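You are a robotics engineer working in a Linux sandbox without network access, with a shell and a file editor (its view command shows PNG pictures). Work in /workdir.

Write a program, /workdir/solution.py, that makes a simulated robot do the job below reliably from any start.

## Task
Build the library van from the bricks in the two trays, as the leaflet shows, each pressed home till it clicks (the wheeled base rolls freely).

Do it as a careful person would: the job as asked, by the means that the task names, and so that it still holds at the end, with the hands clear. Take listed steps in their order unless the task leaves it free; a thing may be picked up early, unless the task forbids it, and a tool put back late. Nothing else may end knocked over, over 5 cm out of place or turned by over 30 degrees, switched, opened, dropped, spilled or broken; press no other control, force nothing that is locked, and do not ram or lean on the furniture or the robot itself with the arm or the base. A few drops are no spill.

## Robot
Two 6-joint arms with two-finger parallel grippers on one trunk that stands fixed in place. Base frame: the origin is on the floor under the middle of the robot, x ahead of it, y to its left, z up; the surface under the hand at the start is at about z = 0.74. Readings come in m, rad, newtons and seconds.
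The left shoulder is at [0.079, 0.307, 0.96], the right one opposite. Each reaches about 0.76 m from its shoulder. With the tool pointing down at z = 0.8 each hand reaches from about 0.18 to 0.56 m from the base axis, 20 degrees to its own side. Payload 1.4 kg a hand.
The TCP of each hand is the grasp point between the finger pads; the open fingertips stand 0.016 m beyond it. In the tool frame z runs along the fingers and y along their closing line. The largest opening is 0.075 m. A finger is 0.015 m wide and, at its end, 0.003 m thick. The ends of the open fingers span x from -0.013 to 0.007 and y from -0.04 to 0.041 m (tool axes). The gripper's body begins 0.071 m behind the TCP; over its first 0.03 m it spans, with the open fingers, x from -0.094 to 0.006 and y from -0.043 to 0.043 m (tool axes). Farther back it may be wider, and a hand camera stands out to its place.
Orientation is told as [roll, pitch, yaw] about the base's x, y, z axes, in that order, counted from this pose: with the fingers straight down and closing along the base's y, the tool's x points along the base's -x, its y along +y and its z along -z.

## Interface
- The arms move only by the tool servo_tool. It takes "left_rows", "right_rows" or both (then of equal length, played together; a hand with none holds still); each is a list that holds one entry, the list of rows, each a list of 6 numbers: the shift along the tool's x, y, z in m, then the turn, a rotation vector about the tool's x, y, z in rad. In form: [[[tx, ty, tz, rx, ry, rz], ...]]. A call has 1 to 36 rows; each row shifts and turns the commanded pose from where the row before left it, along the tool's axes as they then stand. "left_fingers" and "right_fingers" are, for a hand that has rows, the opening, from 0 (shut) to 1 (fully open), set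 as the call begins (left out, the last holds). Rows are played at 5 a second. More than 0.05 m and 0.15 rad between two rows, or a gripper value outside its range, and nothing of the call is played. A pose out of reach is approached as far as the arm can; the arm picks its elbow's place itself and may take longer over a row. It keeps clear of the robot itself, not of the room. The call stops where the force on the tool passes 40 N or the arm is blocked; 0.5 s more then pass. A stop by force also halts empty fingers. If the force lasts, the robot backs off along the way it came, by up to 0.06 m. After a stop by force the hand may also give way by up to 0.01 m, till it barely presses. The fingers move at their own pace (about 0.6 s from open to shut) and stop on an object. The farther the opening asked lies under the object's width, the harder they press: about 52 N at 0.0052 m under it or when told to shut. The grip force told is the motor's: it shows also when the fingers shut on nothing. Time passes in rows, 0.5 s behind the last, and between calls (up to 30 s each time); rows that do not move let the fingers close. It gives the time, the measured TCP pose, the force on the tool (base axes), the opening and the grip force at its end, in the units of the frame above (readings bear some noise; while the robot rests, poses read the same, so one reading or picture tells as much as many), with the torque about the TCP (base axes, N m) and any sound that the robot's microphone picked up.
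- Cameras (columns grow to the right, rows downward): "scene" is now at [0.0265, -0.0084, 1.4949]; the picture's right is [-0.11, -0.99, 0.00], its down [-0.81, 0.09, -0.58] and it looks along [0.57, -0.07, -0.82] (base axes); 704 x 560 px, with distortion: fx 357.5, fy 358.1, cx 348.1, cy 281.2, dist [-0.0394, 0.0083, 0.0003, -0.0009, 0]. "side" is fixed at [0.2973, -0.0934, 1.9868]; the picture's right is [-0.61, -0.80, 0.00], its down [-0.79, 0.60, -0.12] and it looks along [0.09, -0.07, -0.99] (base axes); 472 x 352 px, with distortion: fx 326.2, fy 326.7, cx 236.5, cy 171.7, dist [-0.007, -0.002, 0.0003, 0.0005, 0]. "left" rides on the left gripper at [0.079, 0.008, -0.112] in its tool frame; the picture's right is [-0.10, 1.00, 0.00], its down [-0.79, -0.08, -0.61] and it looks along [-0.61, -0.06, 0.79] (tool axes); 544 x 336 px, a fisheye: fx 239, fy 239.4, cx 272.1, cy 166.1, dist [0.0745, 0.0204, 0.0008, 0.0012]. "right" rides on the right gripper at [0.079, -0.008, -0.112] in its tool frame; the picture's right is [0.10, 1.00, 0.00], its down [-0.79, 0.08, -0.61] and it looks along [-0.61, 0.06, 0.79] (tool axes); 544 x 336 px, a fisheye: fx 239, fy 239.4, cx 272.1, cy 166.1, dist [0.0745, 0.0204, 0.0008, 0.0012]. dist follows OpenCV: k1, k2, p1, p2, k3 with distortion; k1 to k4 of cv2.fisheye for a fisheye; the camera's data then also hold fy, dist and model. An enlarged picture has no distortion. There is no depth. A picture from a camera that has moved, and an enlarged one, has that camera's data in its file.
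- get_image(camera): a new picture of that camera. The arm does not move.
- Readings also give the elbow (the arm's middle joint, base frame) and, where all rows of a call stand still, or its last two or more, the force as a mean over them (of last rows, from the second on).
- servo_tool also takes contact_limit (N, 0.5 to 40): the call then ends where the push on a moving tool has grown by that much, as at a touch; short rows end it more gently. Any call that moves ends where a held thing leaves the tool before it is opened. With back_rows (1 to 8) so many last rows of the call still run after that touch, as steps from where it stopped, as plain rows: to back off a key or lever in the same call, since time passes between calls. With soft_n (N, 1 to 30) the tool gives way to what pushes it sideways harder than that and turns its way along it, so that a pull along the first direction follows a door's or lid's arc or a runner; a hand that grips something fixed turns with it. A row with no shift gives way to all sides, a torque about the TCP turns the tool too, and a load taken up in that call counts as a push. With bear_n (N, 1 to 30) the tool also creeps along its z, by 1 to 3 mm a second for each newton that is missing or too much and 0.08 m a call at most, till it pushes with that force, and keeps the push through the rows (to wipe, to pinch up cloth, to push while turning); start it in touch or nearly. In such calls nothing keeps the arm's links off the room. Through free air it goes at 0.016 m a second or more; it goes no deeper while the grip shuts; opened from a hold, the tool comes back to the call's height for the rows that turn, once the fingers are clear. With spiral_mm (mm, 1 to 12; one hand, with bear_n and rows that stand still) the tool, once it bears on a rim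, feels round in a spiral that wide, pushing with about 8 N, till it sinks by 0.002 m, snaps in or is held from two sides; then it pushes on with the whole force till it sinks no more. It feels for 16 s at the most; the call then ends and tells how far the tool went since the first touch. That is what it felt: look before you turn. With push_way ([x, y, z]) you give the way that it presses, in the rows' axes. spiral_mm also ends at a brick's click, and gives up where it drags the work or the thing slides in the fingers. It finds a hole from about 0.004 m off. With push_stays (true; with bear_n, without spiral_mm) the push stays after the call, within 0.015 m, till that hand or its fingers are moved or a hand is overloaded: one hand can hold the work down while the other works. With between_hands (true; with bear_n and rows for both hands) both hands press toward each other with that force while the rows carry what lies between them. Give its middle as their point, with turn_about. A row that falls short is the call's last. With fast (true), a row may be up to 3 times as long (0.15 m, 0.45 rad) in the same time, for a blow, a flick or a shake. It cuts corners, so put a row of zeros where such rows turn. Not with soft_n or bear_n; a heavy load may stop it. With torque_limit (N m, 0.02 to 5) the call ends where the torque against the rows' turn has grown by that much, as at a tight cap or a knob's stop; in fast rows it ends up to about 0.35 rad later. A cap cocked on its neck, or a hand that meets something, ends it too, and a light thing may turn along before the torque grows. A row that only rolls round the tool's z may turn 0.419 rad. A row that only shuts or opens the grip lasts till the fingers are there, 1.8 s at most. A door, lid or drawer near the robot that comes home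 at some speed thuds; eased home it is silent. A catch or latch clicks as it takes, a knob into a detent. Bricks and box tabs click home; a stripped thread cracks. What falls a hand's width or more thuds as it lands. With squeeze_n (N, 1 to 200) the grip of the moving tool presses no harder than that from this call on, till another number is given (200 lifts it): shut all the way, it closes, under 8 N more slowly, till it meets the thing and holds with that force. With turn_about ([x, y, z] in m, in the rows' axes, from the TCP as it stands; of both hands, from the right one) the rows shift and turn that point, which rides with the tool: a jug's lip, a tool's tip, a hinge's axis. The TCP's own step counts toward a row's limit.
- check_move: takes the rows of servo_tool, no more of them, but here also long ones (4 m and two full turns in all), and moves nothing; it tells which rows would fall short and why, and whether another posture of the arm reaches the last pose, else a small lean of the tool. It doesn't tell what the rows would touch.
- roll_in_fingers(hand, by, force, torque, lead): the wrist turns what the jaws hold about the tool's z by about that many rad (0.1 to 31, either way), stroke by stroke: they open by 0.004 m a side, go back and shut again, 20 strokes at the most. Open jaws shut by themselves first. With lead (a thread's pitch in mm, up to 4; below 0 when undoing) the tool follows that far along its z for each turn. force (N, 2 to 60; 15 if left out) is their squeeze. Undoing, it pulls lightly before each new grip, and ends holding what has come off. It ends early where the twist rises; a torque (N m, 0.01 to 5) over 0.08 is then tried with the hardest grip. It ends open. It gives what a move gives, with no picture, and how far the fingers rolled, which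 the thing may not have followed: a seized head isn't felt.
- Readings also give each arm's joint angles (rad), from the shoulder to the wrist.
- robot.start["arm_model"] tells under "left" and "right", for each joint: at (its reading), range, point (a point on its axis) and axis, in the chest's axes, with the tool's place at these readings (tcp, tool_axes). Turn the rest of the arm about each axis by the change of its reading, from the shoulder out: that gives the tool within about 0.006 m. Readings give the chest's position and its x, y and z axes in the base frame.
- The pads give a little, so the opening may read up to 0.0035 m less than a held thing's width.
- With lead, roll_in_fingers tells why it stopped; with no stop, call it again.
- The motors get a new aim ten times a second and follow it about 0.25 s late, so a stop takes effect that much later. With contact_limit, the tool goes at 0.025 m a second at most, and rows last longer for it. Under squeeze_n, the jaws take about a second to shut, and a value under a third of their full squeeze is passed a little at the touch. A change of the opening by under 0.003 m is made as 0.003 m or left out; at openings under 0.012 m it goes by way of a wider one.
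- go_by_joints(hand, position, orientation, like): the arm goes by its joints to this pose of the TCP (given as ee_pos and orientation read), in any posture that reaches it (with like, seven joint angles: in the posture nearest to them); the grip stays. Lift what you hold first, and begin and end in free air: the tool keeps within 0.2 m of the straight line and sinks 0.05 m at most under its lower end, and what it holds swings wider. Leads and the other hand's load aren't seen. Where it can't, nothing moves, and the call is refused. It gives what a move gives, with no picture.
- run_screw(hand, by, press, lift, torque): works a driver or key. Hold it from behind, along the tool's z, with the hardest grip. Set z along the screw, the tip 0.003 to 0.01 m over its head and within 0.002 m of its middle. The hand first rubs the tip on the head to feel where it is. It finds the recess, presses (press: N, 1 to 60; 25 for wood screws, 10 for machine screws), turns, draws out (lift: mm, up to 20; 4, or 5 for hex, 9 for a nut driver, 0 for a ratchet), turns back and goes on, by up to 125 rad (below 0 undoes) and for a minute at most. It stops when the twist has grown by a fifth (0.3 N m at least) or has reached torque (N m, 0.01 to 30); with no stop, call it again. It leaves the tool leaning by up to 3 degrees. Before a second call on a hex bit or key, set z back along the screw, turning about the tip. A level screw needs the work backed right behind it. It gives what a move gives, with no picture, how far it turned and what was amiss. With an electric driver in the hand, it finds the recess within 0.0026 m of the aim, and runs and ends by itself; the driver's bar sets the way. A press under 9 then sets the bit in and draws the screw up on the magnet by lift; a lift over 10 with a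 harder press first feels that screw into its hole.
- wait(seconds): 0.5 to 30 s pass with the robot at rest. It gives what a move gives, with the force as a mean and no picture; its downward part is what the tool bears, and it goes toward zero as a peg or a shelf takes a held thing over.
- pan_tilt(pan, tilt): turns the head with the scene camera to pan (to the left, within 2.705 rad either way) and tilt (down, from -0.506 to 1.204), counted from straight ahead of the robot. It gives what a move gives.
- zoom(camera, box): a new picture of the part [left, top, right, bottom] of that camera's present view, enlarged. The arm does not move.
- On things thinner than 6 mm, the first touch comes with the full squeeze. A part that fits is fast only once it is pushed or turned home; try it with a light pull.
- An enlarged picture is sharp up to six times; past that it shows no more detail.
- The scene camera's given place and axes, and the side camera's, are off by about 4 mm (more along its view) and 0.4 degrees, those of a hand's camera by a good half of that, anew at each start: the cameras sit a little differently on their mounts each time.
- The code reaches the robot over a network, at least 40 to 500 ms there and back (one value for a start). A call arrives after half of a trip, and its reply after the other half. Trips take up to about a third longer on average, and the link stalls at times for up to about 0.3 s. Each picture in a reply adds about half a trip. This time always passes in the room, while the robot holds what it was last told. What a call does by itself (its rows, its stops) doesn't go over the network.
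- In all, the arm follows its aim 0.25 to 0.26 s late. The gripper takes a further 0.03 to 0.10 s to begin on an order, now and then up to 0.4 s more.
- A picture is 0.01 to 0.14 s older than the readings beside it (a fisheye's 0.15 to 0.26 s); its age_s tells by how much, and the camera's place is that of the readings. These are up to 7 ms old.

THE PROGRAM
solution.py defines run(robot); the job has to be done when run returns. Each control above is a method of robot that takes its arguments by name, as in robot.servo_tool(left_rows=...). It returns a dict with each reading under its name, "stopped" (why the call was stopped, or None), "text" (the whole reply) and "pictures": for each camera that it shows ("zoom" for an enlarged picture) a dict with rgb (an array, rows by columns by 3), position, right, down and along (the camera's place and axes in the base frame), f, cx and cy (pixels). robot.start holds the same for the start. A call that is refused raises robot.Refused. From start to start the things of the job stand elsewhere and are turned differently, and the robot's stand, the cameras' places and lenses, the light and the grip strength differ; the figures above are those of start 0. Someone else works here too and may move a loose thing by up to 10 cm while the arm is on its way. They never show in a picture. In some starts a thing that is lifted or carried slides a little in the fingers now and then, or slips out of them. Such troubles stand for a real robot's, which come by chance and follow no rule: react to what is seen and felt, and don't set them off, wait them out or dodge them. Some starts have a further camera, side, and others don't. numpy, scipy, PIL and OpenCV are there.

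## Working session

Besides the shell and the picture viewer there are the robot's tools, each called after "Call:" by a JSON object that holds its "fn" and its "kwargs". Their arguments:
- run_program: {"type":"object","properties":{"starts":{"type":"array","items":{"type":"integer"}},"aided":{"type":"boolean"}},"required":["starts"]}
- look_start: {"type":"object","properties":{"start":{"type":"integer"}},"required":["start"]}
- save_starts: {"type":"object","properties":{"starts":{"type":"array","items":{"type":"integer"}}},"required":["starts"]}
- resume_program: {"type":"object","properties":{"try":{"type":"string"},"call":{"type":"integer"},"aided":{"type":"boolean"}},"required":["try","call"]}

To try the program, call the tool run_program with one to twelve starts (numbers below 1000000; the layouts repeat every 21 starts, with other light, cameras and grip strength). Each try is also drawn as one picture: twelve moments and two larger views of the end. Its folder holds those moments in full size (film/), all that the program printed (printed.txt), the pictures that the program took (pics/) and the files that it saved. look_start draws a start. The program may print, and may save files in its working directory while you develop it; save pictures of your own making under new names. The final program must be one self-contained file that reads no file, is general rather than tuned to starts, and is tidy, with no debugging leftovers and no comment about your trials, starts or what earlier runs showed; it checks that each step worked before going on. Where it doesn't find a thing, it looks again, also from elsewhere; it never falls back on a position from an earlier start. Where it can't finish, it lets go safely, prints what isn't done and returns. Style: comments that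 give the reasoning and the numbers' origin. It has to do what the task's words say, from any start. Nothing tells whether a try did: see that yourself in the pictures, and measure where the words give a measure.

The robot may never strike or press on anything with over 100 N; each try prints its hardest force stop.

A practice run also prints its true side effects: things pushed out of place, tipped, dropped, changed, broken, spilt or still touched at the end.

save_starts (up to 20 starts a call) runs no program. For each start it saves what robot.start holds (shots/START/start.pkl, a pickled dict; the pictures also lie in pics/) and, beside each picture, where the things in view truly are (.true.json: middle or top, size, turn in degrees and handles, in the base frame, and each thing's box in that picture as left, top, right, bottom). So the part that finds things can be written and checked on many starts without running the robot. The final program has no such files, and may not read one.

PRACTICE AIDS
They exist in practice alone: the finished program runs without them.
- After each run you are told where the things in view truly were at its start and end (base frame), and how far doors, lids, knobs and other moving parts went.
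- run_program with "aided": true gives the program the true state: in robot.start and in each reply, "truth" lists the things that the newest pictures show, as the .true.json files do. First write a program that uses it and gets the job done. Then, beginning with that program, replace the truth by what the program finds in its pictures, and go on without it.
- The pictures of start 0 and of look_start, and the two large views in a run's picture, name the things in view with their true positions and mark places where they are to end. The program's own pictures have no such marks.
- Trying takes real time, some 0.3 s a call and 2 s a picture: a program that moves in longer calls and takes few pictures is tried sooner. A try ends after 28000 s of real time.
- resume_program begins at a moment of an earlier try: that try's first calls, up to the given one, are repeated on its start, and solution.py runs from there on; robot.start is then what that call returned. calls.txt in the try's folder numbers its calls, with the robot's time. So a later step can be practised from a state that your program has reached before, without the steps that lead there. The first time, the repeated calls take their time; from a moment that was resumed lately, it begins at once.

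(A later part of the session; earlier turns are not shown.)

View /tmp/m.png

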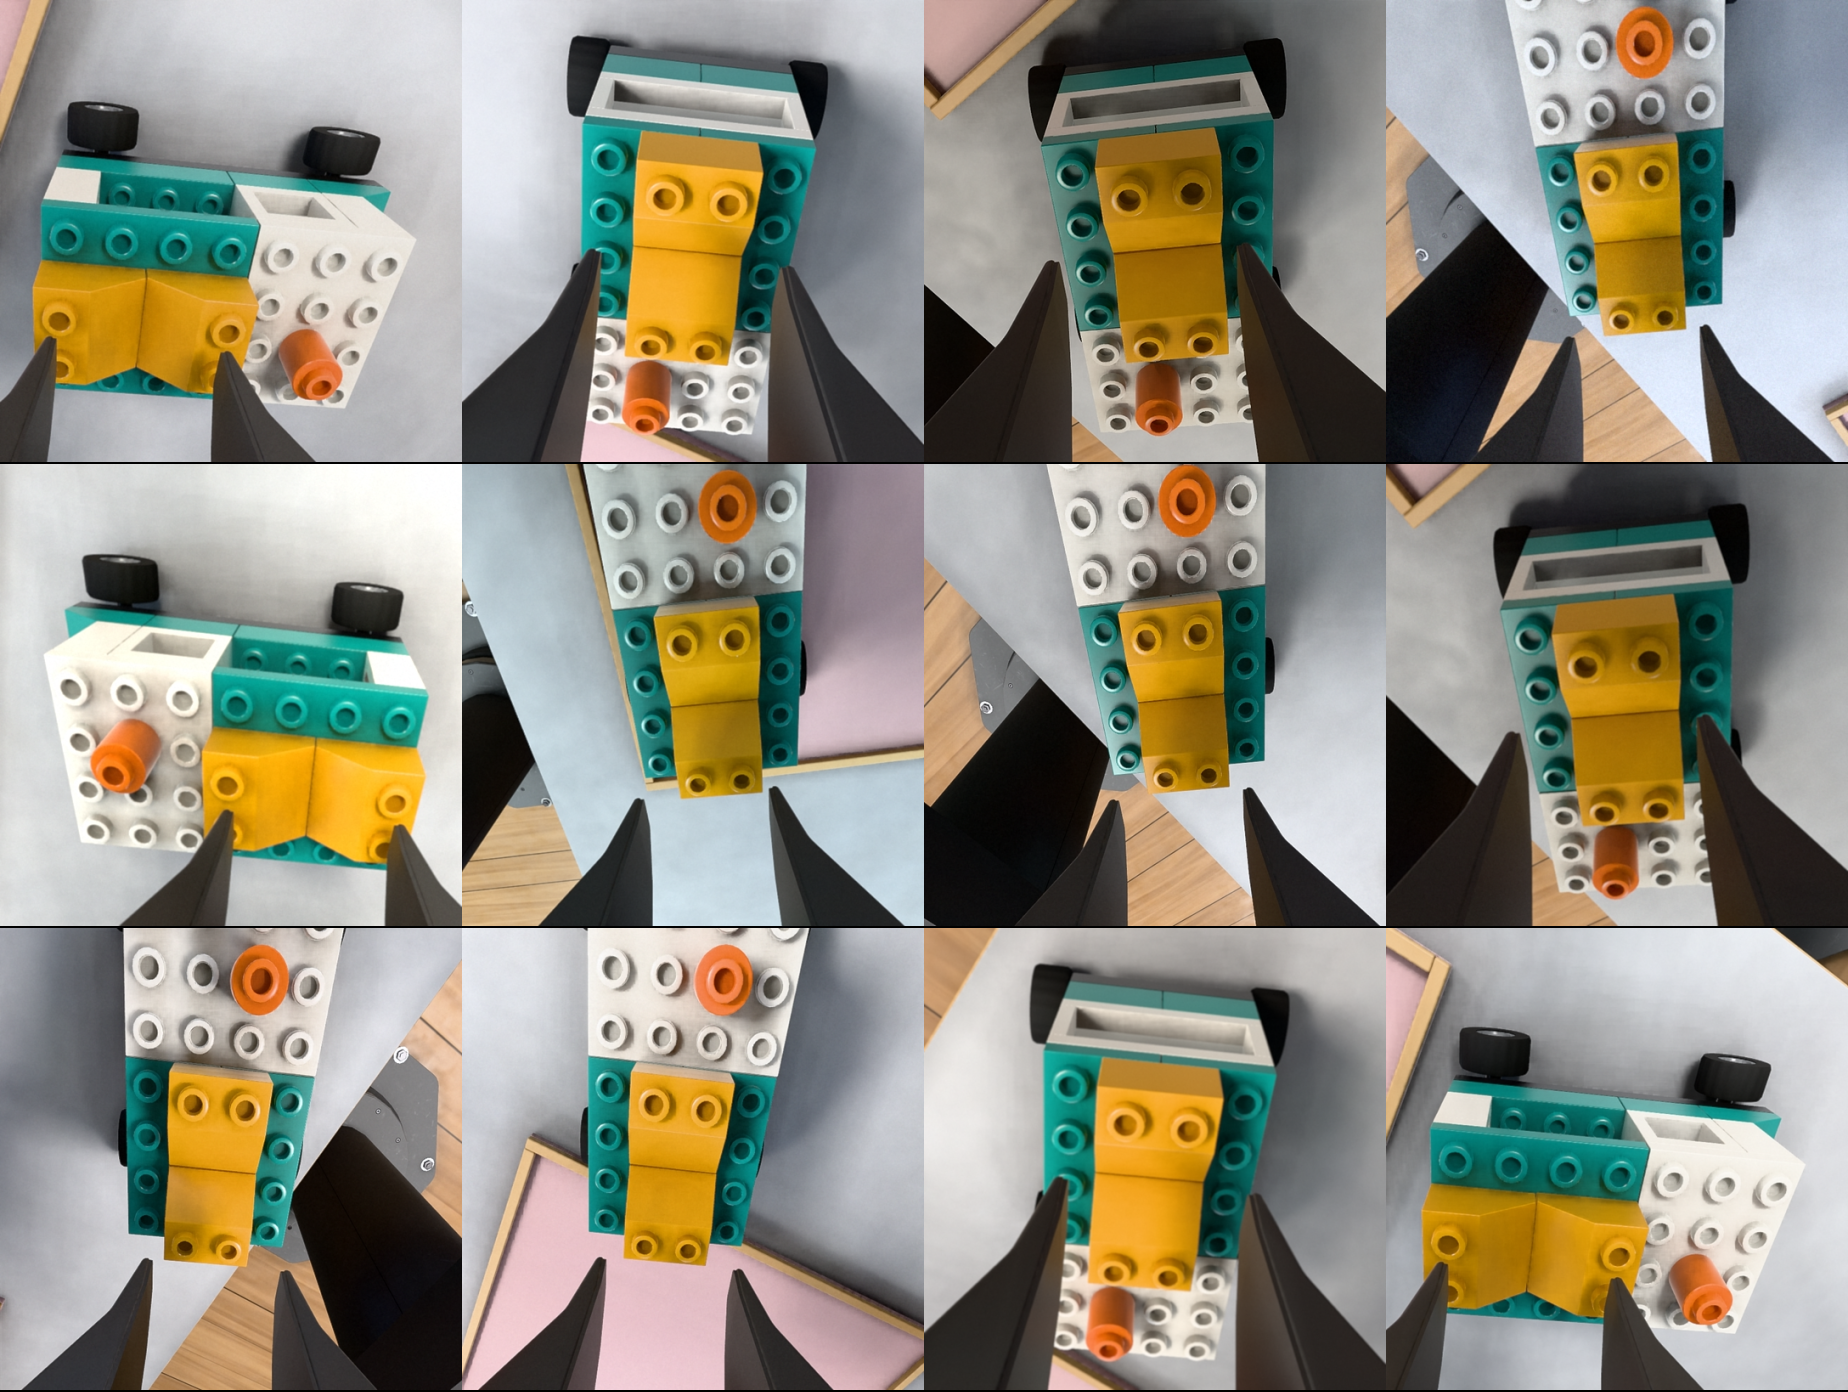

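```bash
cd /workdir && grep -n "click" solution.py | head -100; ls dev src; wc -l src/*
```

```text
9:The part is then set down and pressed until its click is heard.
1217:        self.sounds += re.findall("click|pop", str(reply.get("heard")))
1622:        self.sounds = []                        # a brick clicks as it latches, and pops if it comes loose again
2290:        self.loose = 0      # parts that have popped and have not clicked again, though they were pressed
2440:        clicked = self.unlatched() + self.loose < 0     # and that can have been no other part
2441:        return None if down or clicked else seen[:3, 3]
2509:        """How many clicks are still to come."""
2510:        return len(self.mounted) - self.checked + self.sounds.count("pop") - self.sounds.count("click")
2567:        """A click is still missing after all presses. Either it went unheard, as sounds do while a
2573:            print(f"The {slot} has given no click of its own, but it has been pressed and sits flush.")
2581:        """Press on the parts that may be unlatched, the newest first, until each has clicked.
2585:        may be the loose one. But two parts that latch at once sound as one click,
2586:        so once a click has followed, two presses that bring no other clear a part.
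2595:        if self.unlatched() < 0 or self.sounds[-1:] != ["click"]:
2858:            print(f"Not done: {self.unlatched() + self.loose} of the mounted parts have not clicked.")
dev:
__pycache__
a10.py
a11.py
a12.py
a13.py
a2.py
a3.py
a4.py
a5.py
a6.py
a7.py
a8.py
a9.py
b3.png
b5.png
bias.py
build.py
c1.pkl
c1.py
c2.py
c3.pkl
c3.py
c4.py
c5.py
c6.py
c7.py
callpics.py
dry.py
e1.py
e10.py
e11.py
e12.py
e13.py
e14.py
e15.py
e16.py
e17.py
e18.py
e19.py
e2.py
e20.py
e21.py
e22.py
e23.py
e24.py
e25.py
e26.py
e27.py
e28.py
e29.py
e3.py
e30.py
e31.py
e32.py
e33.py
e34.py
e35.py
e36.py
e37.py
e38.py
e39.py
e4.py
e40.py
e41.py
e42.py
e43.py
e44.py
e45.py
e46.py
e47.py
e48.py
e49.py
e5.py
e6.py
e7.py
e8.py
e9.py
ed.py
ends.sh
f1.py
f2.py
fingers.pkl
go.py
gom.py
gox.py
h.py
header.txt
j1.py
j2.py
j3.py
k1.py
kin0.py
lib.py
m1.png
m2.png
m3.py
m4.py
m5.py
mont.py
n.sh
p1.py
plot.py
pr.py
q1.py
r9.py
s1.py
s2.py
s3.py
s50.py
s51.py
slides.py
spy.py
src_v1
src_v10
src_v11
src_v12
src_v2
src_v3
src_v4
src_v5
src_v6
src_v7
src_v8
src_v9
surveys
t1.py
t10.py
t11.py
t12.py
t2.py
t3.py
t4.py
t40.py
t41.py
t42.py
t43.py
t5.py
t50.py
t51.py
t52.py
t6.py
t60.py
t61.py
t62.py
t7.py
t8.py
t9.py
util.py
v1.py
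v2.py
v3.py
v4.py
v5.py
v6.py
w1.py
w2.py
w3.py
w4.py
w5.py
w6.py
w7.py
w8.py
x1.py
x10.py
x2.py
x3.py
x4.py
x5.py
x6.py
x7.py
x8.py
x9.py
y1.py
y2.py

src:
10_math.py
20_shapes.py
25_gripper.py
30_vision.py
35_survey.py
40_arm.py
45_hand.py
50_plan.py
60_work.py
70_fetch.py
80_mount.py
90_run.py
    98 src/10_math.py
   296 src/20_shapes.py
    34 src/25_gripper.py
   231 src/30_vision.py
   390 src/35_survey.py
   224 src/40_arm.py
   168 src/45_hand.py
   149 src/50_plan.py
   313 src/60_work.py
   327 src/70_fetch.py
   454 src/80_mount.py
   209 src/90_run.py
  2893 total
```

```bash
cd /workdir && head -5 runs/066_start237/calls.txt; cat dev/spy.py; ls runs | tail -50
```

```text
1 2.9 s servo_tool
2 6.9 s servo_tool
3 8.2 s pan_tilt
4 8.5 s get_image
5 9.1 s zoom
"""dev only: logs every call and reply"""
import pickle,time,numpy as np
class Spy:
    def __init__(s,robot):
        s._r=robot;s.start=robot.start;s.Refused=robot.Refused;s.log=[];s._f=open('log.pkl','ab');s.n=0
        s._put(('start',{},s._strip(robot.start)))
    def _strip(s,r):
        o={k:v for k,v in r.items() if k!='pictures'}
        o['pictures']={c:{k:v for k,v in p.items() if k!='rgb'} for c,p in r.get('pictures',{}).items()}
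        return o
    def _put(s,x): pickle.dump(x,s._f);s._f.flush()
    def note(s,tag,**k): s._put(('note',tag,k))
    def __getattr__(s,name):
        f=getattr(s._r,name)
        def g(**k):
            s.n+=1
            r=f(**k);s.last=r;s._put((name,k,s._strip(r)));return r
        return g
def load(d):
    o=[]
    with open(d+'/log.pkl','rb') as f:
        while 1:
            try:o.append(pickle.load(f))
            except EOFError:return o
056_start183
056_start184
056_start185
056_start186
056_start187
056_start188
056_start197
056_start200
056_start205
057_start184
059_start184
060_start184
061_start169
061_start174
061_start182
061_start184
061_start186
061_start197
062_start172
062_start176
062_start181
062_start184
062_start187
062_start188
063_start184
064_start187
065_start222
065_start223
065_start224
065_start225
065_start226
065_start227
065_start228
065_start229
065_start230
065_start231
065_start232
065_start233
066_start234
066_start235
066_start236
066_start237
066_start238
066_start239
066_start240
066_start241
066_start242
066_start243
066_start244
066_start245
```

```bash
cd /workdir && cat src/80_mount.py
```

```text
# ---------------------------------------------------------------------------
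# Mounting
# ---------------------------------------------------------------------------

HOVER = 4 * MM          # over the studs' tops, while the part is lined up
TOUCH = 3.8 * MM        # a part's height over its seat where it meets the studs
CATCH = 0.4 * MM        # how far off a part may be and still find the studs
CLUTCH = 3.0            # N that it takes for each stud
HARDEST = 33.0          # N; at 40 the arm stops by itself


class Aim:
    """Where to set a part, given that the pictures may be a little off and where it has missed.

    An outline reads a hair too small, so a part seems farther from the camera
    than it is: too low, and off along the view, which is the tool's x. Parts that sit on
    their studs read 1 mm off that way if they are one stud long, and 0.3 mm if four.
    """

    ERRORS = np.array(list(itertools.product(np.arange(-2.4, 2.41, 0.1) * MM, repeat=2)))

    def __init__(self, kind, view):
        self.view, self.misses = view, []
        self.drift = np.zeros(2)    # how far beyond the foreseen spot the part tends to land
        studs = 2 * SHAPES[kind].high[:2].max() / PITCH
        self.update((0.25 + 0.7 / studs ** 2) * MM)

    def catches(self, spots):
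        distance = np.linalg.norm(spots[..., None, :] - self.ERRORS, axis=-1)
        return 1 / (1 + np.exp(np.minimum((distance - CATCH) / (0.07 * MM), 50)))

    def update(self, bias):
        along, across = self.ERRORS @ self.view + bias, self.ERRORS @ (self.view[1], -self.view[0])
        self.weights = (1 + ((along / (0.27 * MM)) ** 2 + (across / (0.15 * MM)) ** 2) / 4) ** -3
        for spot in self.misses:
            self.weights *= 1 - 0.85 * self.catches(spot)
        chances = [self.catches(spot) @ self.weights for spot in self.ERRORS]
        self.spot, self.best = self.ERRORS[np.argmax(chances)], max(chances)

    def promise(self, spot):
        """The chance at this spot as a share of the best chance."""
        return self.catches(spot) @ self.weights / self.best

    def missed(self, spot, place):
        """Take in that a part which was bound for that spot is seen to stand on its studs at this place.

        It is then 4.05 mm up, so the height that it reads tells how far off it is seen.
        """
        beyond = np.clip(place[:2] - spot, -0.4 * MM, 0.4 * MM)
        self.misses.append(spot + beyond)
        self.drift += 0.6 * beyond
        self.update(np.clip(0.35 * MM + 0.55 * (4.05 * MM - place[2]), 0, 1.25 * MM))

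    def met_neighbour(self, spot):
        """A part that touches its neighbour is just past its place."""
        self.update(SIDE_GAP - spot @ self.view)


class Builder(Porter):
    """Sets the parts on the van."""

    def __init__(self, robot):
        super().__init__(robot)
        self.checked = 0    # how many parts were on the van when the sounds were last counted off
        self.loose = 0      # parts that have popped and have not clicked again, though they were pressed
        self.stuck = None   # the last slot whose part did not come off when it was lifted

    def room_to_mount(self, slot, tool, width):
        """Room for the gripper, with the tool at this pose in the slot's frame."""
        tool = self.van.frame @ slot.frame @ tool
        if self.builder.slack(tool) < 0.08:
            return -1.0
        obstacles = Obstacles(self.van.shape.solids.moved(self.van.frame))
        # A held part reads up to 2 mm low, and tips that open against studs pry the van apart.
        # Beside a plate the tips are level with its seat; it is enough that it gets halfway there.
        lowest = 2 * MM if slot.kind.startswith("plate") else -2 * MM
        return min(obstacles.room(tool @ shift(z=-back), opening)
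                   for back in (lowest, 0.015) for opening in (width, min(FULL_OPENING, width + 6 * MM)))

    def grips_to_mount(self, slot):
        """The grips with which a part can go into its slot."""
        grips = []
        for grip in upright_grips(slot.kind):
            room = self.room_to_mount(slot, grip.tool, grip.width)
            if room > 1.2 * MM:
                cost = grip.cost + max(0, 4 - room / MM)
                grips += [Grip(symmetry @ grip.tool, grip.width, cost) for symmetry in symmetries(slot.kind)]
        return sorted(grips, key=lambda grip: grip.cost)

    def hold_will_do(self, slot, hold):
        """Whether the part can go in as it is held."""
        room = self.room_to_mount(slot, inverse(hold), self.builder.opening + MM)
        return room > 0.5 * MM and -hold[2, 2] > math.cos(8 * DEG)

    def merit(self, slot, hold):
        """Room counts first, up to 4 mm; then the joints' slack."""
        room = self.room_to_mount(slot, inverse(hold), self.builder.opening + MM)
        return min(room / MM, 4) + self.builder.slack(self.van.frame @ slot.frame @ inverse(hold))

    def free_side(self, slot):
        """The way (slot's axes) that leads away from the part's neighbours; nil if it has none."""
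        neighbours = self.van.shape.bodies.moved(inverse(slot.frame))
        points = box_points(SHAPES[slot.kind].box.hulls[0], 4 * MM)
        points = points[points[:, 2] > 2 * MM]
        ways = np.array([(x, y, 0) for x in (-1, 0, 1) for y in (-1, 0, 1)])
        blocked = np.array([neighbours.distance(points + 1.5 * MM * way).min() < 0 for way in ways])
        return unit(-ways[blocked].sum(0))

    def measure(self, slot):
        """The held part's pose in its slot's frame, from one picture that shows both."""
        hand, van, shape = self.builder, self.van, SHAPES[slot.kind]
        around = apply(van.frame @ slot.frame, box_corners((-0.03, -0.03, 0), (0.03, 0.03, 0)))
        picture = hand.look(np.vstack([apply(hand.tool @ hand.hold, shape.corners), around]), 4 * MM)
        fingers = hand.finger_screens()
        screens = fingers + van.shape.bodies.moved(shift(z=-2 * MM) @ van.frame)
        part = refine(picture, shape, hand.tool @ hand.hold, [0.002] * 3 + [0.008] * 3, 1.2 * MM, screens)
        if part.score < 0.7 * hand.hold_score:      # it may have slid in the fingers
            part = max(part, self.fit_held(hand, picture, screens), key=lambda fit: fit.score)
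        screens = fingers + shape.solids.moved(part.frame)
        level = flat(*van.frame[:3, 3], yaw_of(van.frame))
        spread = [0.004] * 3 + [0.008, 0.008, 0.03]
        # A stud's inner rim can be taken for its outer one, and a press bends the arm by
        # some millimetres, so the fit starts from several places.
        guesses = [van.frame] + [part.frame @ shift(z=-height) @ inverse(slot.frame) for height in (0, TOUCH)]
        guesses += [match for _, match in search(
            picture, van.shape, [shift(z=z * MM) @ van.frame for z in (-1.5, 0, 1.5)], 6 * MM, screens, 0.6 * MM)]
        fit = max((refine(picture, van.shape, guess, spread, 1.5 * MM, screens, level) for guess in guesses),
                  key=lambda fit: fit.score)
        fit = refine(picture, van.shape, fit.frame, spread, 0.8 * MM, screens, level)
        seen = inverse(fit.frame @ slot.frame) @ part.frame
        note("measure", seen=seen, scores=np.array([part.score, fit.score]), van=inverse(van.frame) @ fit.frame,
             force=hand.force, picture=picture, shapes=[(shape, part.frame), (van.shape, fit.frame)],
             screens=[fingers, screens], keep=(slot.kind, len(self.mounted), slot.frame, hand.tool, hand.opening))
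        if part.score < 0.18 or fit.score < 0.12:
            raise Trouble(f"the {hand.held} or the van is not where it was")
        hand.hold, hand.hold_score = inverse(hand.tool) @ part.frame, part.score
        van.frame, van.seen_as = fit.frame, None
        return seen

    def rates(self, slot, joints):
        """How each joint shifts and turns the held part, in the slot's axes."""
        hand, axes = self.builder, (self.van.frame @ slot.frame)[:3, :3]
        rates = hand.link.jacobian(hand.true_joints(joints), hand.hold[:3, 3])
        return np.vstack([axes.T @ rates[:3], axes.T @ rates[3:]])

    def come_down(self, slot, away):
        """Bring the part to just over its slot, with the wrist drawn back from the neighbours.

        Gives the ways in which the wrist's joints are to come on from there.
        """
        hand, van = self.builder, self.van
        lean = spin(*np.cross((0, 0, 1), away) * 0.3 * DEG)     # its top must not meet a neighbour first
        height = van.shape.high[2] - slot.frame[2, 3] + 9 * MM
        for attempt in range(4):
            landing = hand.joints_for(van.frame @ slot.frame @ shift(z=TOUCH) @ lean @ inverse(hand.hold))
            rates, ways = self.rates(slot, landing), np.zeros(6)
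            ways[WRIST] = np.where(away @ rates[:3, WRIST] > 0, -1, 1)
            goal = landing - ways * RUN_UP
            goal[SHOULDER] += (HOVER + STUD_HEIGHT - TOUCH) / rates[2, SHOULDER]
            low = hand.tool_at(goal)
            high = shift(z=max(height - HOVER - STUD_HEIGHT, 0.012)) @ low
            if attempt and np.linalg.norm((hand.tool - high)[:2, 3]) < (1 + 0.5 * attempt) * MM:
                break
            hand.poise(high, low)
            self.measure(slot)
        hand.glide(shift(z=low[2, 3] - hand.tool[2, 3]) @ hand.tool, step=0.005)
        return ways

    def line_up(self, slot, ways, aim, away):
        """Shift the part with the wrist until the shoulder alone would set it on its studs.

        The wrist's joints are the finest, as they are nearest. Each stops up to half
        a millimetre off by chance, so those that are off go back and come again.
        Gives the spot where it will land and its height, or None if it has to come down anew.
        """
        hand, gaps = self.builder, []
        lever = np.linalg.norm(SHAPES[slot.kind].high[:2] - PITCH / 2 + SIDE_GAP)    # of its farthest studs
        for attempt in range(25):
            seen, rates = twist_of(self.measure(slot)), self.rates(slot, hand.joints)
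            drop = rates[:, SHOULDER] / rates[2, SHOULDER]
            landing, rates = seen - drop * (seen[2] - TOUCH), rates - np.outer(drop, rates[2])
            landing[:2] += aim.drift
            # If it comes no nearer to a neighbour on the camera's side, it is pushing the van along.
            gaps = gaps[-2:] + [(aim.spot - landing[:2]) @ aim.view]
            if away[:2] @ aim.view < -0.5 and len(gaps) == 3 and min(gaps) > 0.4 * MM > np.ptp(gaps):
                note("NEIGHBOUR", gaps=np.array(gaps) * 1e3)
                aim.met_neighbour(landing[:2])
            miss, askew = landing - np.r_[aim.spot, 0, 0, 0, 0], abs(landing[5]) * lever > (0.16 + 0.005 * attempt) * MM
            note("  land at", at=pose_of(landing), promise=float(aim.promise(landing[:2])))
            if not askew and aim.promise(landing[:2]) > 0.85 - 0.015 * attempt:
                return landing[:2], seen[2]
            moving, wanted = (WRIST, [0, 1, 5]) if askew else (WRIST[:2], [0, 1])
            change = np.zeros(6)
            change[moving] = -np.linalg.solve(rates[np.ix_(wanted, moving)], miss[wanted])
            if (np.linalg.norm((landing + rates @ change)[3:5]) > 1.5 * DEG
                    or not 1.2 * MM < seen[2] - STUD_HEIGHT < 3 * HOVER):
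                return None
            shifts = np.abs(change) * np.linalg.norm(rates[:2], axis=0)
            again = (ways != 0) if askew else shifts >= min(0.15 * MM, shifts.max())
            hand.settle(hand.joints + change, ways * again)
        return None

    def sink(self, slot, height):
        """Set the held part down and press. Gives the place where it stays if it misses its studs, else None.

        A part that has found them yields to about 2.4 mm over its seat and then
        drops; one that has missed them stays at about 4 mm. Small parts can read
        up to 2 mm low, so only the drop counts while there is force to spare.
        """
        hand, studs = self.builder, studs_under(slot)
        forces = sorted({min((CLUTCH * len(studs) + 3) * more, HARDEST) for more in (1, 1.5, 2.2)})
        hand.touch(hand.hold[:3, 3], height - 3 * MM)
        for force in hand.presses(hand.hold[:3, 3], forces):
            seen = self.pose_on(slot)
            if seen[2, 3] < 1.2 * MM or apply(seen, studs)[:, 2].min() > 3.3 * MM or self.unlatched() < 0:
                break
        hand.relax()
        # The arm has sprung back, so the van's place is read anew, which also gives a second opinion.
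        down = self.pose_on(slot)[2, 3] < 3.3 * MM and seen[2, 3] < (2.8 if force == HARDEST else 1.5) * MM
        clicked = self.unlatched() + self.loose < 0     # and that can have been no other part
        return None if down or clicked else seen[:3, 3]

    def pose_on(self, slot):
        """Of a part on its slot. One that can't be made out counts as down, as lifting it might lift the van."""
        try:
            return self.measure(slot)
        except Trouble:
            return np.eye(4)

    def height_over(self, slot):
        return (inverse(self.van.frame @ slot.frame) @ self.builder.tool @ self.builder.hold)[2, 3]

    def lift_off(self, slot):
        """Raise the held part clear of the studs. If the van comes along, set both back and give False."""
        hand, start, before = self.builder, self.builder.tool[2, 3], self.height_over(slot)
        with contextlib.suppress(Trouble):      # a part that can't be made out may hang on the van, too
            for _ in range(3):                  # after a press, the shoulder does not always come at once
                lift = np.eye(6)[SHOULDER] * (HOVER + MM) / self.rates(slot, hand.joints)[2, SHOULDER]
                hand.follow(joint_path(hand.joints, hand.joints + lift))
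                if self.measure(slot)[2, 3] > max(before + 2 * MM, TOUCH - MM):
                    return True
                if hand.tool[2, 3] > start + HOVER:
                    self.stuck = slot
                    break
        note("STUCK")
        hand.touch(hand.hold[:3, 3], hand.tool[2, 3] - start)
        hand.relax()
        return False

    def comes_free(self, slot):
        return self.height_over(slot) > TOUCH + 1.5 * MM or self.lift_off(slot)

    def pressing_places(self, slot):
        """How the fingertips can press on a part's free studs: the tool's pose in the van's frame,
        the opening, and the tool's point that pushes.

        First over the middle of the studs that hold the part, then toward their corners.
        A push behind the rear axle would tip the van up and shoot it forward. There one
        tip pushes, and the other waits a millimetre over the studs three rows ahead.
        """
        hand, van, high, places = self.builder, self.van, SHAPES[slot.kind].high, []
        obstacles = Obstacles(van.shape.solids)
        studs = apply(inverse(slot.frame), van.shape.studs) + (0, 0, STUD_HEIGHT)
        studs = studs[np.abs(studs[:, 2] - high[2]) < MM]
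        own = studs[(np.abs(studs) < high + MM).all(1)]
        middles = sorted({tuple(((a + b) / 2).round(4)) for a in own for b in own})
        stances = np.array([(-0.5, 0.5), (0, 0), (0, 3), (-3, 0)]) * PITCH      # of the two tips
        for middle, yaw, stance in itertools.product(middles, range(0, 360, 90), stances):
            axes, aside = pose(pointing(yaw * DEG), middle), stance.mean()
            # A tip lies across one stud, or bridges the gap between two.
            tips = [apply(inverse(axes), studs)[:, :2] - (0, y) for y in stance]
            tips = [near[(np.abs(near) < (9 * MM, MM)).all(1), 0] for near in tips]
            between_axles = np.abs(apply(slot.frame @ axes, [(0, y, 0) for y in stance])[:, 0]) < AXLE - 5 * MM
            if not between_axles.any() or not all(len(near) and abs(near.mean()) < MM for near in tips):
                continue
            tool = slot.frame @ axes @ spin(x=-1.2 * DEG * np.sign(aside)) @ shift(y=aside, z=-FINGERTIP)
            opening = max(0, np.ptp(stance) - FINGER[0, 1])
            if hand.slack(van.frame @ tool) > 0.08 and obstacles.room(tool @ shift(z=-3 * MM), opening, 0) > 2 * MM:
                roll = abs(hand.joints_for(van.frame @ tool)[5] - hand.joints[5])
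                places.append((np.array(middle[:2]), (roll + (opening == 0)) * MM + abs(aside),
                               tool, opening, (0, -aside, FINGERTIP)))
        holding = studs_under(slot)[:, :2]
        targets = [holding.mean(0)] + [0.4 * holding.mean(0) + 0.6 * holding[(holding @ way).argmax()]
                                       for way in ((1, 0.9), (-1, -0.9), (1, -0.9), (-1, 0.9))]
        chosen = [np.argmin([np.linalg.norm(middle - target) + cost for middle, cost, *_ in places])
                  for target in targets if places]
        return [places[index][2:] for index in dict.fromkeys(chosen)]

    def unlatched(self):
        """How many clicks are still to come."""
        return len(self.mounted) - self.checked + self.sounds.count("pop") - self.sounds.count("click")

    def press_on(self, slot, tool, opening, point):
        """Press with the fingertips, harder and harder until nothing is left unlatched."""
        hand, van = self.builder, self.van
        note("FINISH", slot=str(slot), at=inverse(slot.frame) @ tool, opening=opening)
        hover = van.shape.high[2] + 9 * MM + FINGERTIP - tool[2, 3]     # sideways only over all that is built
        clear = shift(z=-hover - 0.013)
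        self.travel(hand, hand.joints_for(van.frame @ tool @ clear), opening)
        for attempt in range(7):
            self.locate(hand, van, 6 * MM)
            miss = (inverse(van.frame @ tool) @ hand.tool)[:3, 3]
            note("  over", miss=miss * 1e3)
            if attempt and np.abs(miss[:2]).max() < (1.2 + 0.4 * attempt) * MM:
                break
            hand.poise(van.frame @ tool @ shift(z=-hover), van.frame @ tool)
        else:
            raise Trouble(f"the fingertips do not get over the {slot}")
        hand.glide(van.frame @ tool, step=0.004, free=False)
        hand.touch(point, 0)
        # Behind the axle the wrist also has to keep the van from rolling out from under it.
        hardest = HARDEST if abs(apply(tool, point)[0]) < AXLE - 5 * MM else 24
        least = min(CLUTCH * len(studs_under(slot)) + 3, hardest - 4)
        for force in hand.presses(point, (least, (least + hardest) / 2, hardest)):
            in_the_air = hand.force[2] < 0.5 * force - 4 and not hand.stopped
            if self.unlatched() <= 0 or in_the_air:
                break
        hand.relax()
        hand.glide((van.frame @ tool if in_the_air else hand.tool) @ clear)
        van.seen_as = None
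        if in_the_air:
            raise Trouble(f"the fingertips did not bear on the {slot}")

    def off_seat(self, slot, below):
        """How far a part is off its seat on the rest of the van, across the camera's line of sight."""
        hand, van, shape = self.builder, self.van, SHAPES[slot.kind]
        seat, fingers, spread = van.frame @ slot.frame, hand.finger_screens(), [0.002] * 3 + [0.008] * 3
        picture = hand.look(apply(seat, shape.corners), 0.025)
        rest = refine(picture, below, van.frame, spread, 1.5 * MM, fingers + shape.solids.moved(seat))
        seat, screens = rest.frame @ slot.frame, fingers + below.bodies.moved(shift(z=-2 * MM) @ rest.frame)
        part = fit_near(picture, shape, seat, 5 * MM, spread, screens)
        wanted, found = apply(seat, shape.middle), apply(part.frame, shape.middle)
        off = np.linalg.norm(np.cross(found - wanted, unit(wanted - picture.eye)))
        note("SIGHT", slot=str(slot), off=float(off * 1e3), scores=np.array([part.score, rest.score]), picture=picture,
             shapes=[(shape, part.frame), (below, rest.frame)], screens=[screens, fingers + shape.solids.moved(seat)],
             keep=(picture.rgb, picture.f, picture.centre, van.frame, [_SLOTS.index(s) for s in self.mounted], hand.tool, hand.opening))
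        return off if min(part.score, rest.score) > 0.27 else np.inf      # bare studs can score that much

    def sits_flush(self, slot, below):
        """A part that is down reads under 0.7 mm off. One that lies on top of its studs is 4 mm up,
        which is 1.8 mm across the view. From one side a shift can hide that, so it has to look flush from two.
        """
        hand, van, flush = self.builder, self.van, 0
        for yaw in range(0, 360, 90):
            view = pose(pointing(yaw * DEG), (*slot.frame[:2, 3], van.shape.high[2] + 0.022 + FINGERTIP))
            if flush < 2 and hand.slack(van.frame @ view) > 0.05:
                self.travel(hand, hand.joints_for(van.frame @ view), FULL_OPENING)
                self.locate(hand, van, 8 * MM)
                flush += self.off_seat(slot, below) < MM
        return flush == 2

    def judge_by_sight(self):
        """A click is still missing after all presses. Either it went unheard, as sounds do while a
        picture is taken, or the newest part only lies there and has to go on anew."""
        slot, below = self.mounted[-1], SHAPES["base"]
        for other in self.mounted[:-1]:
            below = below.joined(SHAPES[other.kind], other.frame)
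        if self.sits_flush(slot, below):
            print(f"The {slot} has given no click of its own, but it has been pressed and sits flush.")
            self.checked = len(self.mounted)
        elif slot != self.stuck:
            self.mounted.pop()
            self.van.shape = below
            self.parts.append(Part(slot.colour, slot.kind, self.van.frame @ slot.frame @ shift(z=TOUCH)))

    def latch(self):
        """Press on the parts that may be unlatched, the newest first, until each has clicked.

        A part that is held is mostly a little tilted and goes down without
        latching. Under the fingertips it is free to lie flat. After a pop any part
        may be the loose one. But two parts that latch at once sound as one click,
        so once a click has followed, two presses that bring no other clear a part.
        """
        for attempt, index in itertools.product(range(5), reversed(range(len(self.mounted)))):
            suspect = index >= self.checked or "pop" in (self.sounds if attempt < 2 else self.sounds[-1:])
            if suspect and self.unlatched() > 0:
                for place in self.pressing_places(self.mounted[index])[attempt:attempt + 1]:
                    self.press_on(self.mounted[index], *place)
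        note("LATCHED", left=self.unlatched())
        if self.checked < len(self.mounted) and self.unlatched() > 0:
            self.judge_by_sight()
        if self.unlatched() < 0 or self.sounds[-1:] != ["click"]:
            self.loose = max(0, self.loose + self.unlatched())
        self.checked = len(self.mounted)
        self.sounds.clear()

    def seat(self, slot):
        """Line the held part up and press, over and over until its studs hold it."""
        hand, van = self.builder, self.van
        away, aim, ways = self.free_side(slot), Aim(slot.kind, unit(hand.hold[0, :2])), None
        for _ in range(14):
            if ways is None:
                if not self.hold_will_do(slot, hand.hold):
                    raise Trouble(f"the {hand.held} has slid too far in the fingers")
                ways = self.come_down(slot, away)
            lined_up = self.line_up(slot, ways, aim, away)
            if lined_up is None:
                if not self.comes_free(slot):
                    return
                hand.glide(shift(z=van.shape.high[2] - slot.frame[2, 3] + 3 * MM) @ hand.tool)
                ways = None
            else:
                spot, height = lined_up
                place = self.sink(slot, height)
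                if place is None or not self.lift_off(slot):
                    return
                note("MISSED", spot=spot * 1e3)
                aim.missed(spot, place)
            self.locate(hand, van, 6 * MM)      # it may have rolled
        raise Trouble(f"the {hand.held} does not find its studs")

    def mount(self, slot):
        hand, van, part = self.builder, self.van, self.builder.held
        note("MOUNT", slot=str(slot))
        above = van.frame @ slot.frame @ shift(z=van.shape.high[2] - slot.frame[2, 3] + 0.025)
        self.travel(hand, hand.joints_for(above @ inverse(hand.hold)))
        self.check_hold(hand)
        self.locate(hand, van, 0.012)
        try:
            self.seat(slot)
        except Trouble:     # the part is then set aside, so it must not hang on the van
            if hand.opening < NOTHING_HELD or self.comes_free(slot):
                raise
        note("SEATED")
        self.parts.remove(part)
        self.mounted.append(slot)
        van.shape = van.shape.joined(part.shape, slot.frame)
        self.let_go(hand, hand.opening + 8 * MM)
        self.locate(hand, van, 8 * MM)
        self.latch()

    def advance(self, slot, parts):
        """One move toward having the slot filled with one of these parts."""
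        hand, grips = self.builder, self.grips_to_mount(slot)
        if not grips:
            raise Trouble(f"the place of the {slot} is out of reach")
        for part in parts:
            if part.rest:
                return self.turn_over(part)
        ways = [(*way, part) for part in parts
                for way in itertools.islice(self.ways_to_take(part, [hand], grips, self.obstacles(part)), 4)]
        if not ways:
            part = min(parts, key=lambda part: self.nearest_hand(part).link.reach(part.middle))
            return self.bring(part, lambda obstacles: self.places_for_builder(part, grips, obstacles), grips)
        _, _, grip, part = min(ways, key=lambda way: way[0])
        self.pick(hand, part, grip)
        # The part's frame is turned to suit the slot, as far as that leaves the part as it is.
        holds = [hold for hold in hand.hold @ symmetries(slot.kind) if self.hold_will_do(slot, hold)]
        if not holds:
            return self.set_aside(hand, grips)
        hand.hold = max(holds, key=lambda hold: self.merit(slot, hold))
        return self.mount(slot)
```

```bash
cd /workdir && cat src/40_arm.py; cat dev/gox.py dev/gom.py dev/lib.py; cat runs/057_start184/solution.py | head -60; cat runs/057_start184/printed.txt; cat runs/064_start187/solution.py | head -80; cat runs/064_start187/printed.txt
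```

```text
# ---------------------------------------------------------------------------
# Arms
# ---------------------------------------------------------------------------

FINGERS_DOWN = np.diag([-1.0, 1.0, -1.0])
JOINTS = [0, 1, 3, 4, 5, 6]         # the third of the seven readings is no joint
SHOULDER, WRIST = 1, [3, 4, 5]      # among those six

# The joints' figures (rad) come from moving each one slowly to and fro.
PRE_SLIDING = 2.5e-3    # travel over which a joint's friction builds up
RUN_UP = 0.018          # travel after which it slides steadily, and so stops where it is meant to
BACKLASH = np.array([3.7, 1.5, 0.3, 0.8, 2.0, 1.5]) * 1e-3      # half the play of each gear
# N m per rad, from how far the command has to lead for a given force.
STIFFNESS = np.array([80.0, 80.0, 80.0, 10.0, 10.0, 10.0])

# check_move shows where the arm would meet the robot itself: when it swings inward
# or folds its elbow past these angles, and when the camera, the back of the
# gripper or the fingertips (tool's axes) come too near the trunk's upper corner.
INMOST_SWING, TIGHTEST_ELBOW = 1.26, 2.61
OUTERMOST = np.array([(0.09, 0, -0.11, 1), (-0.06, 0.06, -0.04, 1), (-0.06, -0.06, -0.04, 1), (0, 0, FINGERTIP, 1)]).T
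TRUNK, TRUNK_MARGIN = np.array([[0.14], [0.5], [0.84]]), 0.03


class Trouble(Exception):
    """A step did not work out."""


class Rethink(Trouble):
    """A closer look has shown that a plan won't do; all is still where it is thought to be."""


class Linkage:
    """Forward and inverse kinematics from the robot's arm model."""

    def __init__(self, start, hand):
        model = start["arm_model"][hand]
        chest = np.array(start["chest position"]).round(2)
        self.at = np.array(model["at"])[JOINTS]
        self.limits = np.array(model["range"])[JOINTS]
        self.points = np.array(model["point"])[JOINTS] + chest
        self.axes = np.array([unit(model["axis"][joint]) for joint in JOINTS])
        self.tool = axes_pose(model["tool_axes"], np.array(model["tcp"]) + chest)
        # The last two axes cross in the wrist point, which lies in the plane of
        # the three parallel joints.
        self.wrist = self.points[4] + self.axes[4] * (self.axes[4] @ (self.points[5] - self.points[4]))
        self.wrist_in_tool = apply(inverse(self.tool), self.wrist)
        self.outward = np.cross(self.axes[1], (0, 0, 1))
        self.upper = self.in_plane(self.points[2] - self.points[1])
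        self.fore = self.in_plane(self.points[3] - self.points[2])
        self.straight = self.at[2] - np.angle(self.fore / self.upper)
        self.limits[0, 1], self.limits[2] = INMOST_SWING, (self.straight + 0.05, TIGHTEST_ELBOW)

    def in_plane(self, vector):
        """A vector of the arm's plane as a complex number whose angle grows with the joints'."""
        return vector[..., 2] + 1j * (vector @ self.outward)

    def stages(self, joints):
        """How these joint angles (one set or many) move each link, from the trunk to the tool."""
        frames = [np.eye(4)]
        for axis, point, angle in zip(self.axes, self.points, np.moveaxis(joints - self.at, -1, 0)):
            rotation = turns(axis, angle)
            frames.append(frames[-1] @ pose(rotation, point - rotation @ point))
        return frames

    def forward(self, joints):
        return self.stages(joints)[-1] @ self.tool

    def chain(self, joints):
        """The tool's pose, and each joint's axis and a point on it."""
        *frames, last = self.stages(joints)
        return (last @ self.tool, np.array([frame[:3, :3] @ axis for frame, axis in zip(frames, self.axes)]),
                np.array([apply(frame, point) for frame, point in zip(frames, self.points)]))

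    def jacobian(self, joints, in_tool):
        """Speed of a point that rides on the tool (rows 0-2) and its turn (rows 3-5) per joint."""
        tool, axes, points = self.chain(joints)
        return np.vstack([np.cross(axes, apply(tool, in_tool) - points).T, axes.T])

    def solve(self, tools):
        """Joint angles (elbow up, unlimited) for one pose or many; too far ones get a straight elbow."""
        origin, pitch_axis, rotations = self.points[0], self.axes[1], tools[..., :3, :3]
        wrist = rotations @ self.wrist_in_tool + tools[..., :3, 3] - origin
        swing = wrap(np.arctan2(wrist[..., 1], wrist[..., 0]) - math.atan2(self.outward[1], self.outward[0]))
        back = turns((0, 0, 1), -swing)
        change = back @ rotations @ self.tool[:3, :3].T
        roll_axis = change @ self.axes[5]
        sense = np.sign(np.cross(self.axes[4], self.axes[5]) @ pitch_axis)
        side = sense * (np.arcsin(np.clip(roll_axis @ pitch_axis, -1, 1)) - math.asin(self.axes[5] @ pitch_axis))
        sideways = turns(self.axes[4], side)
        pitch = np.angle(self.in_plane(roll_axis) / self.in_plane(sideways @ self.axes[5]))
        pitched = turns(pitch_axis, pitch)
        rolled = np.swapaxes(pitched @ sideways, -1, -2) @ change @ self.axes[4]
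        roll = np.arctan2(rolled @ np.cross(self.axes[5], self.axes[4]), rolled @ self.axes[4])
        span = self.in_plane((back @ wrist[..., None])[..., 0] + origin - self.points[1]
                             + pitched @ (self.points[3] - self.wrist))
        upper, fore = abs(self.upper), abs(self.fore)
        bend = np.arccos(np.clip((abs(span) ** 2 - upper ** 2 - fore ** 2) / (2 * upper * fore), -1, 1))
        shoulder = np.angle(span / (upper + fore * np.exp(1j * bend)) / self.upper)
        elbow = self.straight + bend - self.at[2]
        joints = self.at + np.stack([swing * self.axes[0][2], shoulder, elbow,
                                     pitch - shoulder - elbow, side, roll], -1)
        joints[..., [3, 5]] = wrap(joints[..., [3, 5]])
        return joints

    def slack(self, joints):
        """About how far (rad) the arm is from the end of a joint's range, from being stretched, or from the trunk."""
        ends = np.minimum(joints - self.limits[:, 0], self.limits[:, 1] - joints).min(-1)
        beyond = np.maximum(np.abs(self.forward(joints)[..., :3, :] @ OUTERMOST) - TRUNK, 0)
        trunk = 4 * (np.linalg.norm(beyond, axis=-2).min(-1) - TRUNK_MARGIN)
        return np.min([ends, (joints[..., 2] - self.straight - 0.1) / 2, trunk], 0)

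    def sway(self, joints):
        """How far the tool wanders by itself: an elbow that is bent by under 0.85 rad does not hold still."""
        return np.maximum(0, 0.85 - (joints[..., 2] - self.straight)) * 5 * MM

    def reach(self, point):
        """Level distance from the shoulder's upright axis."""
        return np.linalg.norm((point - self.points[0])[..., :2], axis=-1)

    def dead_band(self, joints):
        """How far a command leads a sliding joint: its friction, which grows with its load, over its stiffness."""
        tool = self.forward(joints)
        slant = np.linalg.norm(tool[:2, 2])
        return np.array([8.5, 5.5 + 44 * self.reach(tool[:3, 3]), 13.5 + 4 * slant,
                         12.8 + 9 * slant, 13.4, 11.5]) * 1e-3


class Arm:
    """One arm, driven joint by joint with the joints' friction and play allowed for."""

    def __init__(self, robot, hand, sounds):
        self.robot, self.name, self.sounds = robot, hand, sounds
        self.link = Linkage(robot.start, hand)
        self.motors = np.array(robot.start[hand + "_joint angles"])[JOINTS]
        self.play = np.zeros(6)             # motor minus link
        self.aim = self.motors              # the commanded joint angles, as far as they are known
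        self.read(robot.start)

    @property
    def joints(self):
        return self.motors - self.play

    def read(self, reply):
        motors = np.array(reply[self.name + "_joint angles"])[JOINTS]
        self.play = np.clip(self.play + motors - self.motors, -BACKLASH, BACKLASH)
        self.motors, self.stopped = motors, reply.get("stopped")
        self.force = np.array(reply[self.name + "_contact_force"])
        self.opening = reply[self.name + "_grip_width"]
        self.sounds += re.findall("click|pop", str(reply.get("heard")))
        if reply.get("heard"): note("HEARD", what=str(reply.get("heard")))

    def rows_to(self, aims):
        """Rows that lead the command through these joint angles."""
        rows, last = [], self.link.forward(self.aim)
        for aim in aims:
            step = twist_of(inverse(last) @ self.link.forward(aim))
            parts = math.ceil(max(np.linalg.norm(step[:3]) / 0.045, np.linalg.norm(step[3:]) / 0.135, 1e-6))
            for part in range(1, parts + 1):
                tool = self.link.forward(self.aim + (aim - self.aim) * part / parts)
                rows.append([float(x) for x in twist_of(inverse(last) @ tool)])
                last = tool
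            self.aim = np.array(aim)
        return rows

    def command(self, aims, fingers=None):
        """Play these commands. A stop leaves the command near the arm, and is a Trouble."""
        rows = self.rows_to(aims)
        options = {} if fingers is None else {self.name + "_fingers": float(np.clip(fingers / FULL_OPENING, 0, 1))}
        for first in range(0, len(rows), 36):
            try:
                self.read(self.robot.servo_tool(**{self.name + "_rows": [rows[first:first + 36]]}, **options))
            except self.robot.Refused as refusal:
                self.stopped = str(refusal)
            if self.stopped:
                self.aim = self.motors
                note("STOPPED", why=self.stopped)
                raise Trouble(f"the {self.name} arm was stopped: {self.stopped}")

    def set_fingers(self, opening):
        self.command([self.aim] * 4, opening)

    def follow(self, path, fingers=None, free=True):
        """Go through these joint angles, each command ahead by the joint's play and dead band.

        At the end the commands fall back into the middle of their bands, where the joints stay put.
        """
        joints, play, lead = self.joints, self.play, self.aim - self.motors
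        aims, run = [], np.zeros(6)
        for point in np.clip(path, *self.link.limits.T):
            step, band = point - joints, self.link.dead_band(point)
            lead = np.clip(lead + step / PRE_SLIDING * band, -band, band)
            play = np.clip(play + step / PRE_SLIDING * 2 * BACKLASH, -BACKLASH, BACKLASH)
            run = np.where(step * run < 0, 0, run) + step
            joints = point
            aims.append(point + play + lead)
        self.command(aims + [aims[-1]] * 2 + [joints + play], fingers)
        # Where a joint slid freely, its rest tells where the command truly was.
        slid = np.abs(run) > 0.7 * RUN_UP
        self.play = np.where(slid, play, self.play)
        miss = self.motors - (joints + play)
        if free:
            self.aim = self.aim + slid * miss * np.clip(np.abs(miss) / 0.016, 0.25, 1)

    def settle(self, goal, ways, fingers=None):
        """Bring joints to the goal with a run-up in the given ways (+1 or -1; 0 stays as it is)."""
        start = self.joints
        goal = np.where(ways == 0, start, goal)
        back = goal - ways * np.maximum(RUN_UP, (goal - start) * ways)
        self.follow(joint_path(start, back) + [back] + list(np.linspace(back, goal, 5)[1:]), fingers)


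def eased(count):
    """Shares of a way that starts and ends slowly."""
    return (1 - np.cos(np.linspace(0, math.pi, count + 1)[1:])) / 2


def joint_path(start, *stations):
    path = []
    for goal in stations:
        path += [start + (goal - start) * t for t in eased(int(np.abs(goal - start).max() / 0.1) + 2)]
        start = goal
    return path
import sys
# usage: gox.py module try call
m,t,c=sys.argv[1:4]
open('/workdir/solution.py','w').write(f'''import os;os.environ["OMP_NUM_THREADS"]=os.environ["OPENBLAS_NUM_THREADS"]="1"
import sys; sys.path.insert(0,'/workdir/dev')
from lib import *
from spy import Spy
import {m}
def run(robot):
    cv2.setNumThreads(1)
    robot=Spy(robot);SPY[0]=robot
    {m}.go(restore(robot,'/workdir/runs/{t}/ck/{int(c):04d}.pkl',{t.split('start')[1]}))
''')
import sys; sys.path.insert(0,'/workdir/dev')
import spy
# usage: gom.py more try:call ...   one stub for several resumes after a trouble; picks by the start's time
more=int(sys.argv[1]); table=[]
for a in sys.argv[2:]:
    t,c=a.split(':'); c=int(c); L=spy.load(f'/workdir/runs/{t}')
    times=[]
    for r in L[:c+1]:
        r=r[2] if isinstance(r,tuple) else r.get('reply',r)
        if isinstance(r,dict) and 'time' in r: times.append(r['time'])
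    table.append((times[-1],t,c))
print(table)
open('/workdir/solution.py','w').write(f'''import os;os.environ["OMP_NUM_THREADS"]=os.environ["OPENBLAS_NUM_THREADS"]="1"
import sys; sys.path.insert(0,'/workdir/dev')
from lib import *
from spy import Spy
def run(robot):
    cv2.setNumThreads(1)
    _,t,c=min({table!r},key=lambda e:abs(e[0]-robot.start['time']))
    robot=Spy(robot);SPY[0]=robot
    job=restore(robot,f'/workdir/runs/{{t}}/ck/{{c:04d}}.pkl',int(t.split('start')[1]));STOP_AFTER[0]=len(job.mounted)+{more}
    try:
        job.recover();job.survey();job.work()
    except Enough: pass
''')
import glob as _g
for _f in sorted(_g.glob('/workdir/src/*.py')): exec(compile(open(_f).read(),_f,'exec'))
np.set_printoptions(precision=3,suppress=True,linewidth=170)
import os as _os
_N=[0];SPY=[None];VERBOSE=[True]
def _ts(T):
    t=twist_of(T);return '['+' '.join('%.1f'%v for v in np.r_[t[:3]*1e3,t[3:]/DEG])+']'
def note(tag,picture=None,shapes=(),screens=None,keep=None,**k):
    n=SPY[0].n if SPY[0] else 0
    if keep is not None:
        with open('keep.pkl','ab') as o: _pk.dump(dict(n=n,tag=tag,keep=keep,k=k,camera=picture.camera,frames=[f for _,f in shapes]),o)
    def f(v):
        if isinstance(v,np.ndarray): return _ts(v) if v.shape==(4,4) else '['+' '.join('%.3g'%x for x in v.ravel())+']'
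        return '%.3g'%v if isinstance(v,float) else str(v)
    with open('notes.txt','a') as o: print(n,tag,*[f'{a}={f(v)}' for a,v in k.items()],file=o)
    if picture is not None:
        _os.makedirs('fits',exist_ok=True);im=picture.rgb[:,:,::-1].copy()
        for i,(shape,frame) in enumerate(shapes):
            e=visible_edges(picture,shape,frame,screens[i] if isinstance(screens,list) else screens)
            for u in picture.project(apply(frame,e[:,:3]))[0]:
                if abs(u).max()<5000: cv2.circle(im,(int(u[0]*16),int(u[1]*16)),12,[(0,0,255),(255,0,255),(255,100,0)][i%3],-1,cv2.LINE_AA,4)
        for c,w in(((255,255,255),3),((0,0,0),1)): cv2.putText(im,f'{n} {tag}',(4,16),0,.55,c,w,cv2.LINE_AA)
        _N[0]+=1;cv2.imwrite(f'fits/{n:04d}.jpg',im,[cv2.IMWRITE_JPEG_QUALITY,80])
import pickle as _pk,time as _time
STOP_AFTER=[99];T0=_time.time()
class Enough(Exception): pass
_SLOTS=[s for st in LEAFLET for s in st]
def checkpoint(job):
    n=SPY[0].n;_os.makedirs('ck',exist_ok=True)
    idx=lambda p: None if p is None else job.parts.index(p)
    S=dict(hands=[{k:v for k,v in h.__dict__.items() if k not in('robot','held','sounds','link')} for h in job.hands],held=[idx(h.held) for h in job.hands],
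        parts=job.parts,van=idx(job.van),furniture=job.furniture,mounted=[_SLOTS.index(s) for s in job.mounted],site=job.site,builder=job.builder and job.hands.index(job.builder),n=n,
        rest={k:v for k,v in job.__dict__.items() if k not in('robot','hands','parts','van','furniture','mounted','site','builder','failures')})
    _pk.dump(S,open(f'ck/{n:04d}.pkl','wb'));note('ck',real=int(_time.time()-T0),cpu=int(_time.process_time()),mounted=len(job.mounted))
    if len(job.mounted)>=STOP_AFTER[0]: raise Enough()
def restore(robot,path,start):
    S=_pk.load(open(path,'rb'));robot.start=_pk.load(open(f'/workdir/shots/{start%21}/start.pkl','rb'))
    job=Job(robot);job.parts=S['parts'];job.van=job.parts[S['van']];job.furniture=S['furniture'];job.mounted=[_SLOTS[i] for i in S['mounted']];job.site=S['site']
    for h,d,i in zip(job.hands,S['hands'],S['held']): d.pop('link',0);h.__dict__.update(d);h.held=None if i is None else job.parts[i]
    for p in job.parts: p.shape=SHAPES[p.kind]
    for s in job.mounted: job.van.shape=job.van.shape.joined(SHAPES[s.kind],s.frame)
    job.builder=None if S['builder'] is None else job.hands[S['builder']];job.__dict__.update(S['rest']);robot.n=S['n']
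    if 'checked' not in S['rest']: job.sounds=[];job.checked=len(job.mounted)
    for h in job.hands: h.sounds=job.sounds
    return job
import os;os.environ["OMP_NUM_THREADS"]=os.environ["OPENBLAS_NUM_THREADS"]="1"
import sys; sys.path.insert(0,'/workdir/dev')
from lib import *
from spy import Spy
def run(robot):
    cv2.setNumThreads(1)
    robot=Spy(robot);SPY[0]=robot;STOP_AFTER[0]=8
    try: Job(robot).work()
    except Enough: pass
Starting the step anew: the teal brick 2x4 is not where it was.
import os;os.environ["OMP_NUM_THREADS"]=os.environ["OPENBLAS_NUM_THREADS"]="1"
import sys; sys.path.insert(0,'/workdir/dev')
from lib import *
from spy import Spy
import x10
def run(robot):
    cv2.setNumThreads(1)
    robot=Spy(robot);SPY[0]=robot
    x10.go(restore(robot,'/workdir/runs/062_start187/ck/0352.pkl',187))
before [] [-1.5 -1.1 -0.7] [('black wheeled base', 0.758, 0), ('teal two-by-four sloped br', 0.784, 1)]
lifted [] [ 0.6 -0.1 -1.9] [('black wheeled base', 0.784, 1), ('teal two-by-four sloped br', 0.81, 1)]
held [] [ 0.1  0.4 -1.6] [('black wheeled base', 0.784, 1), ('teal two-by-four sloped br', 0.81, 1)]
```

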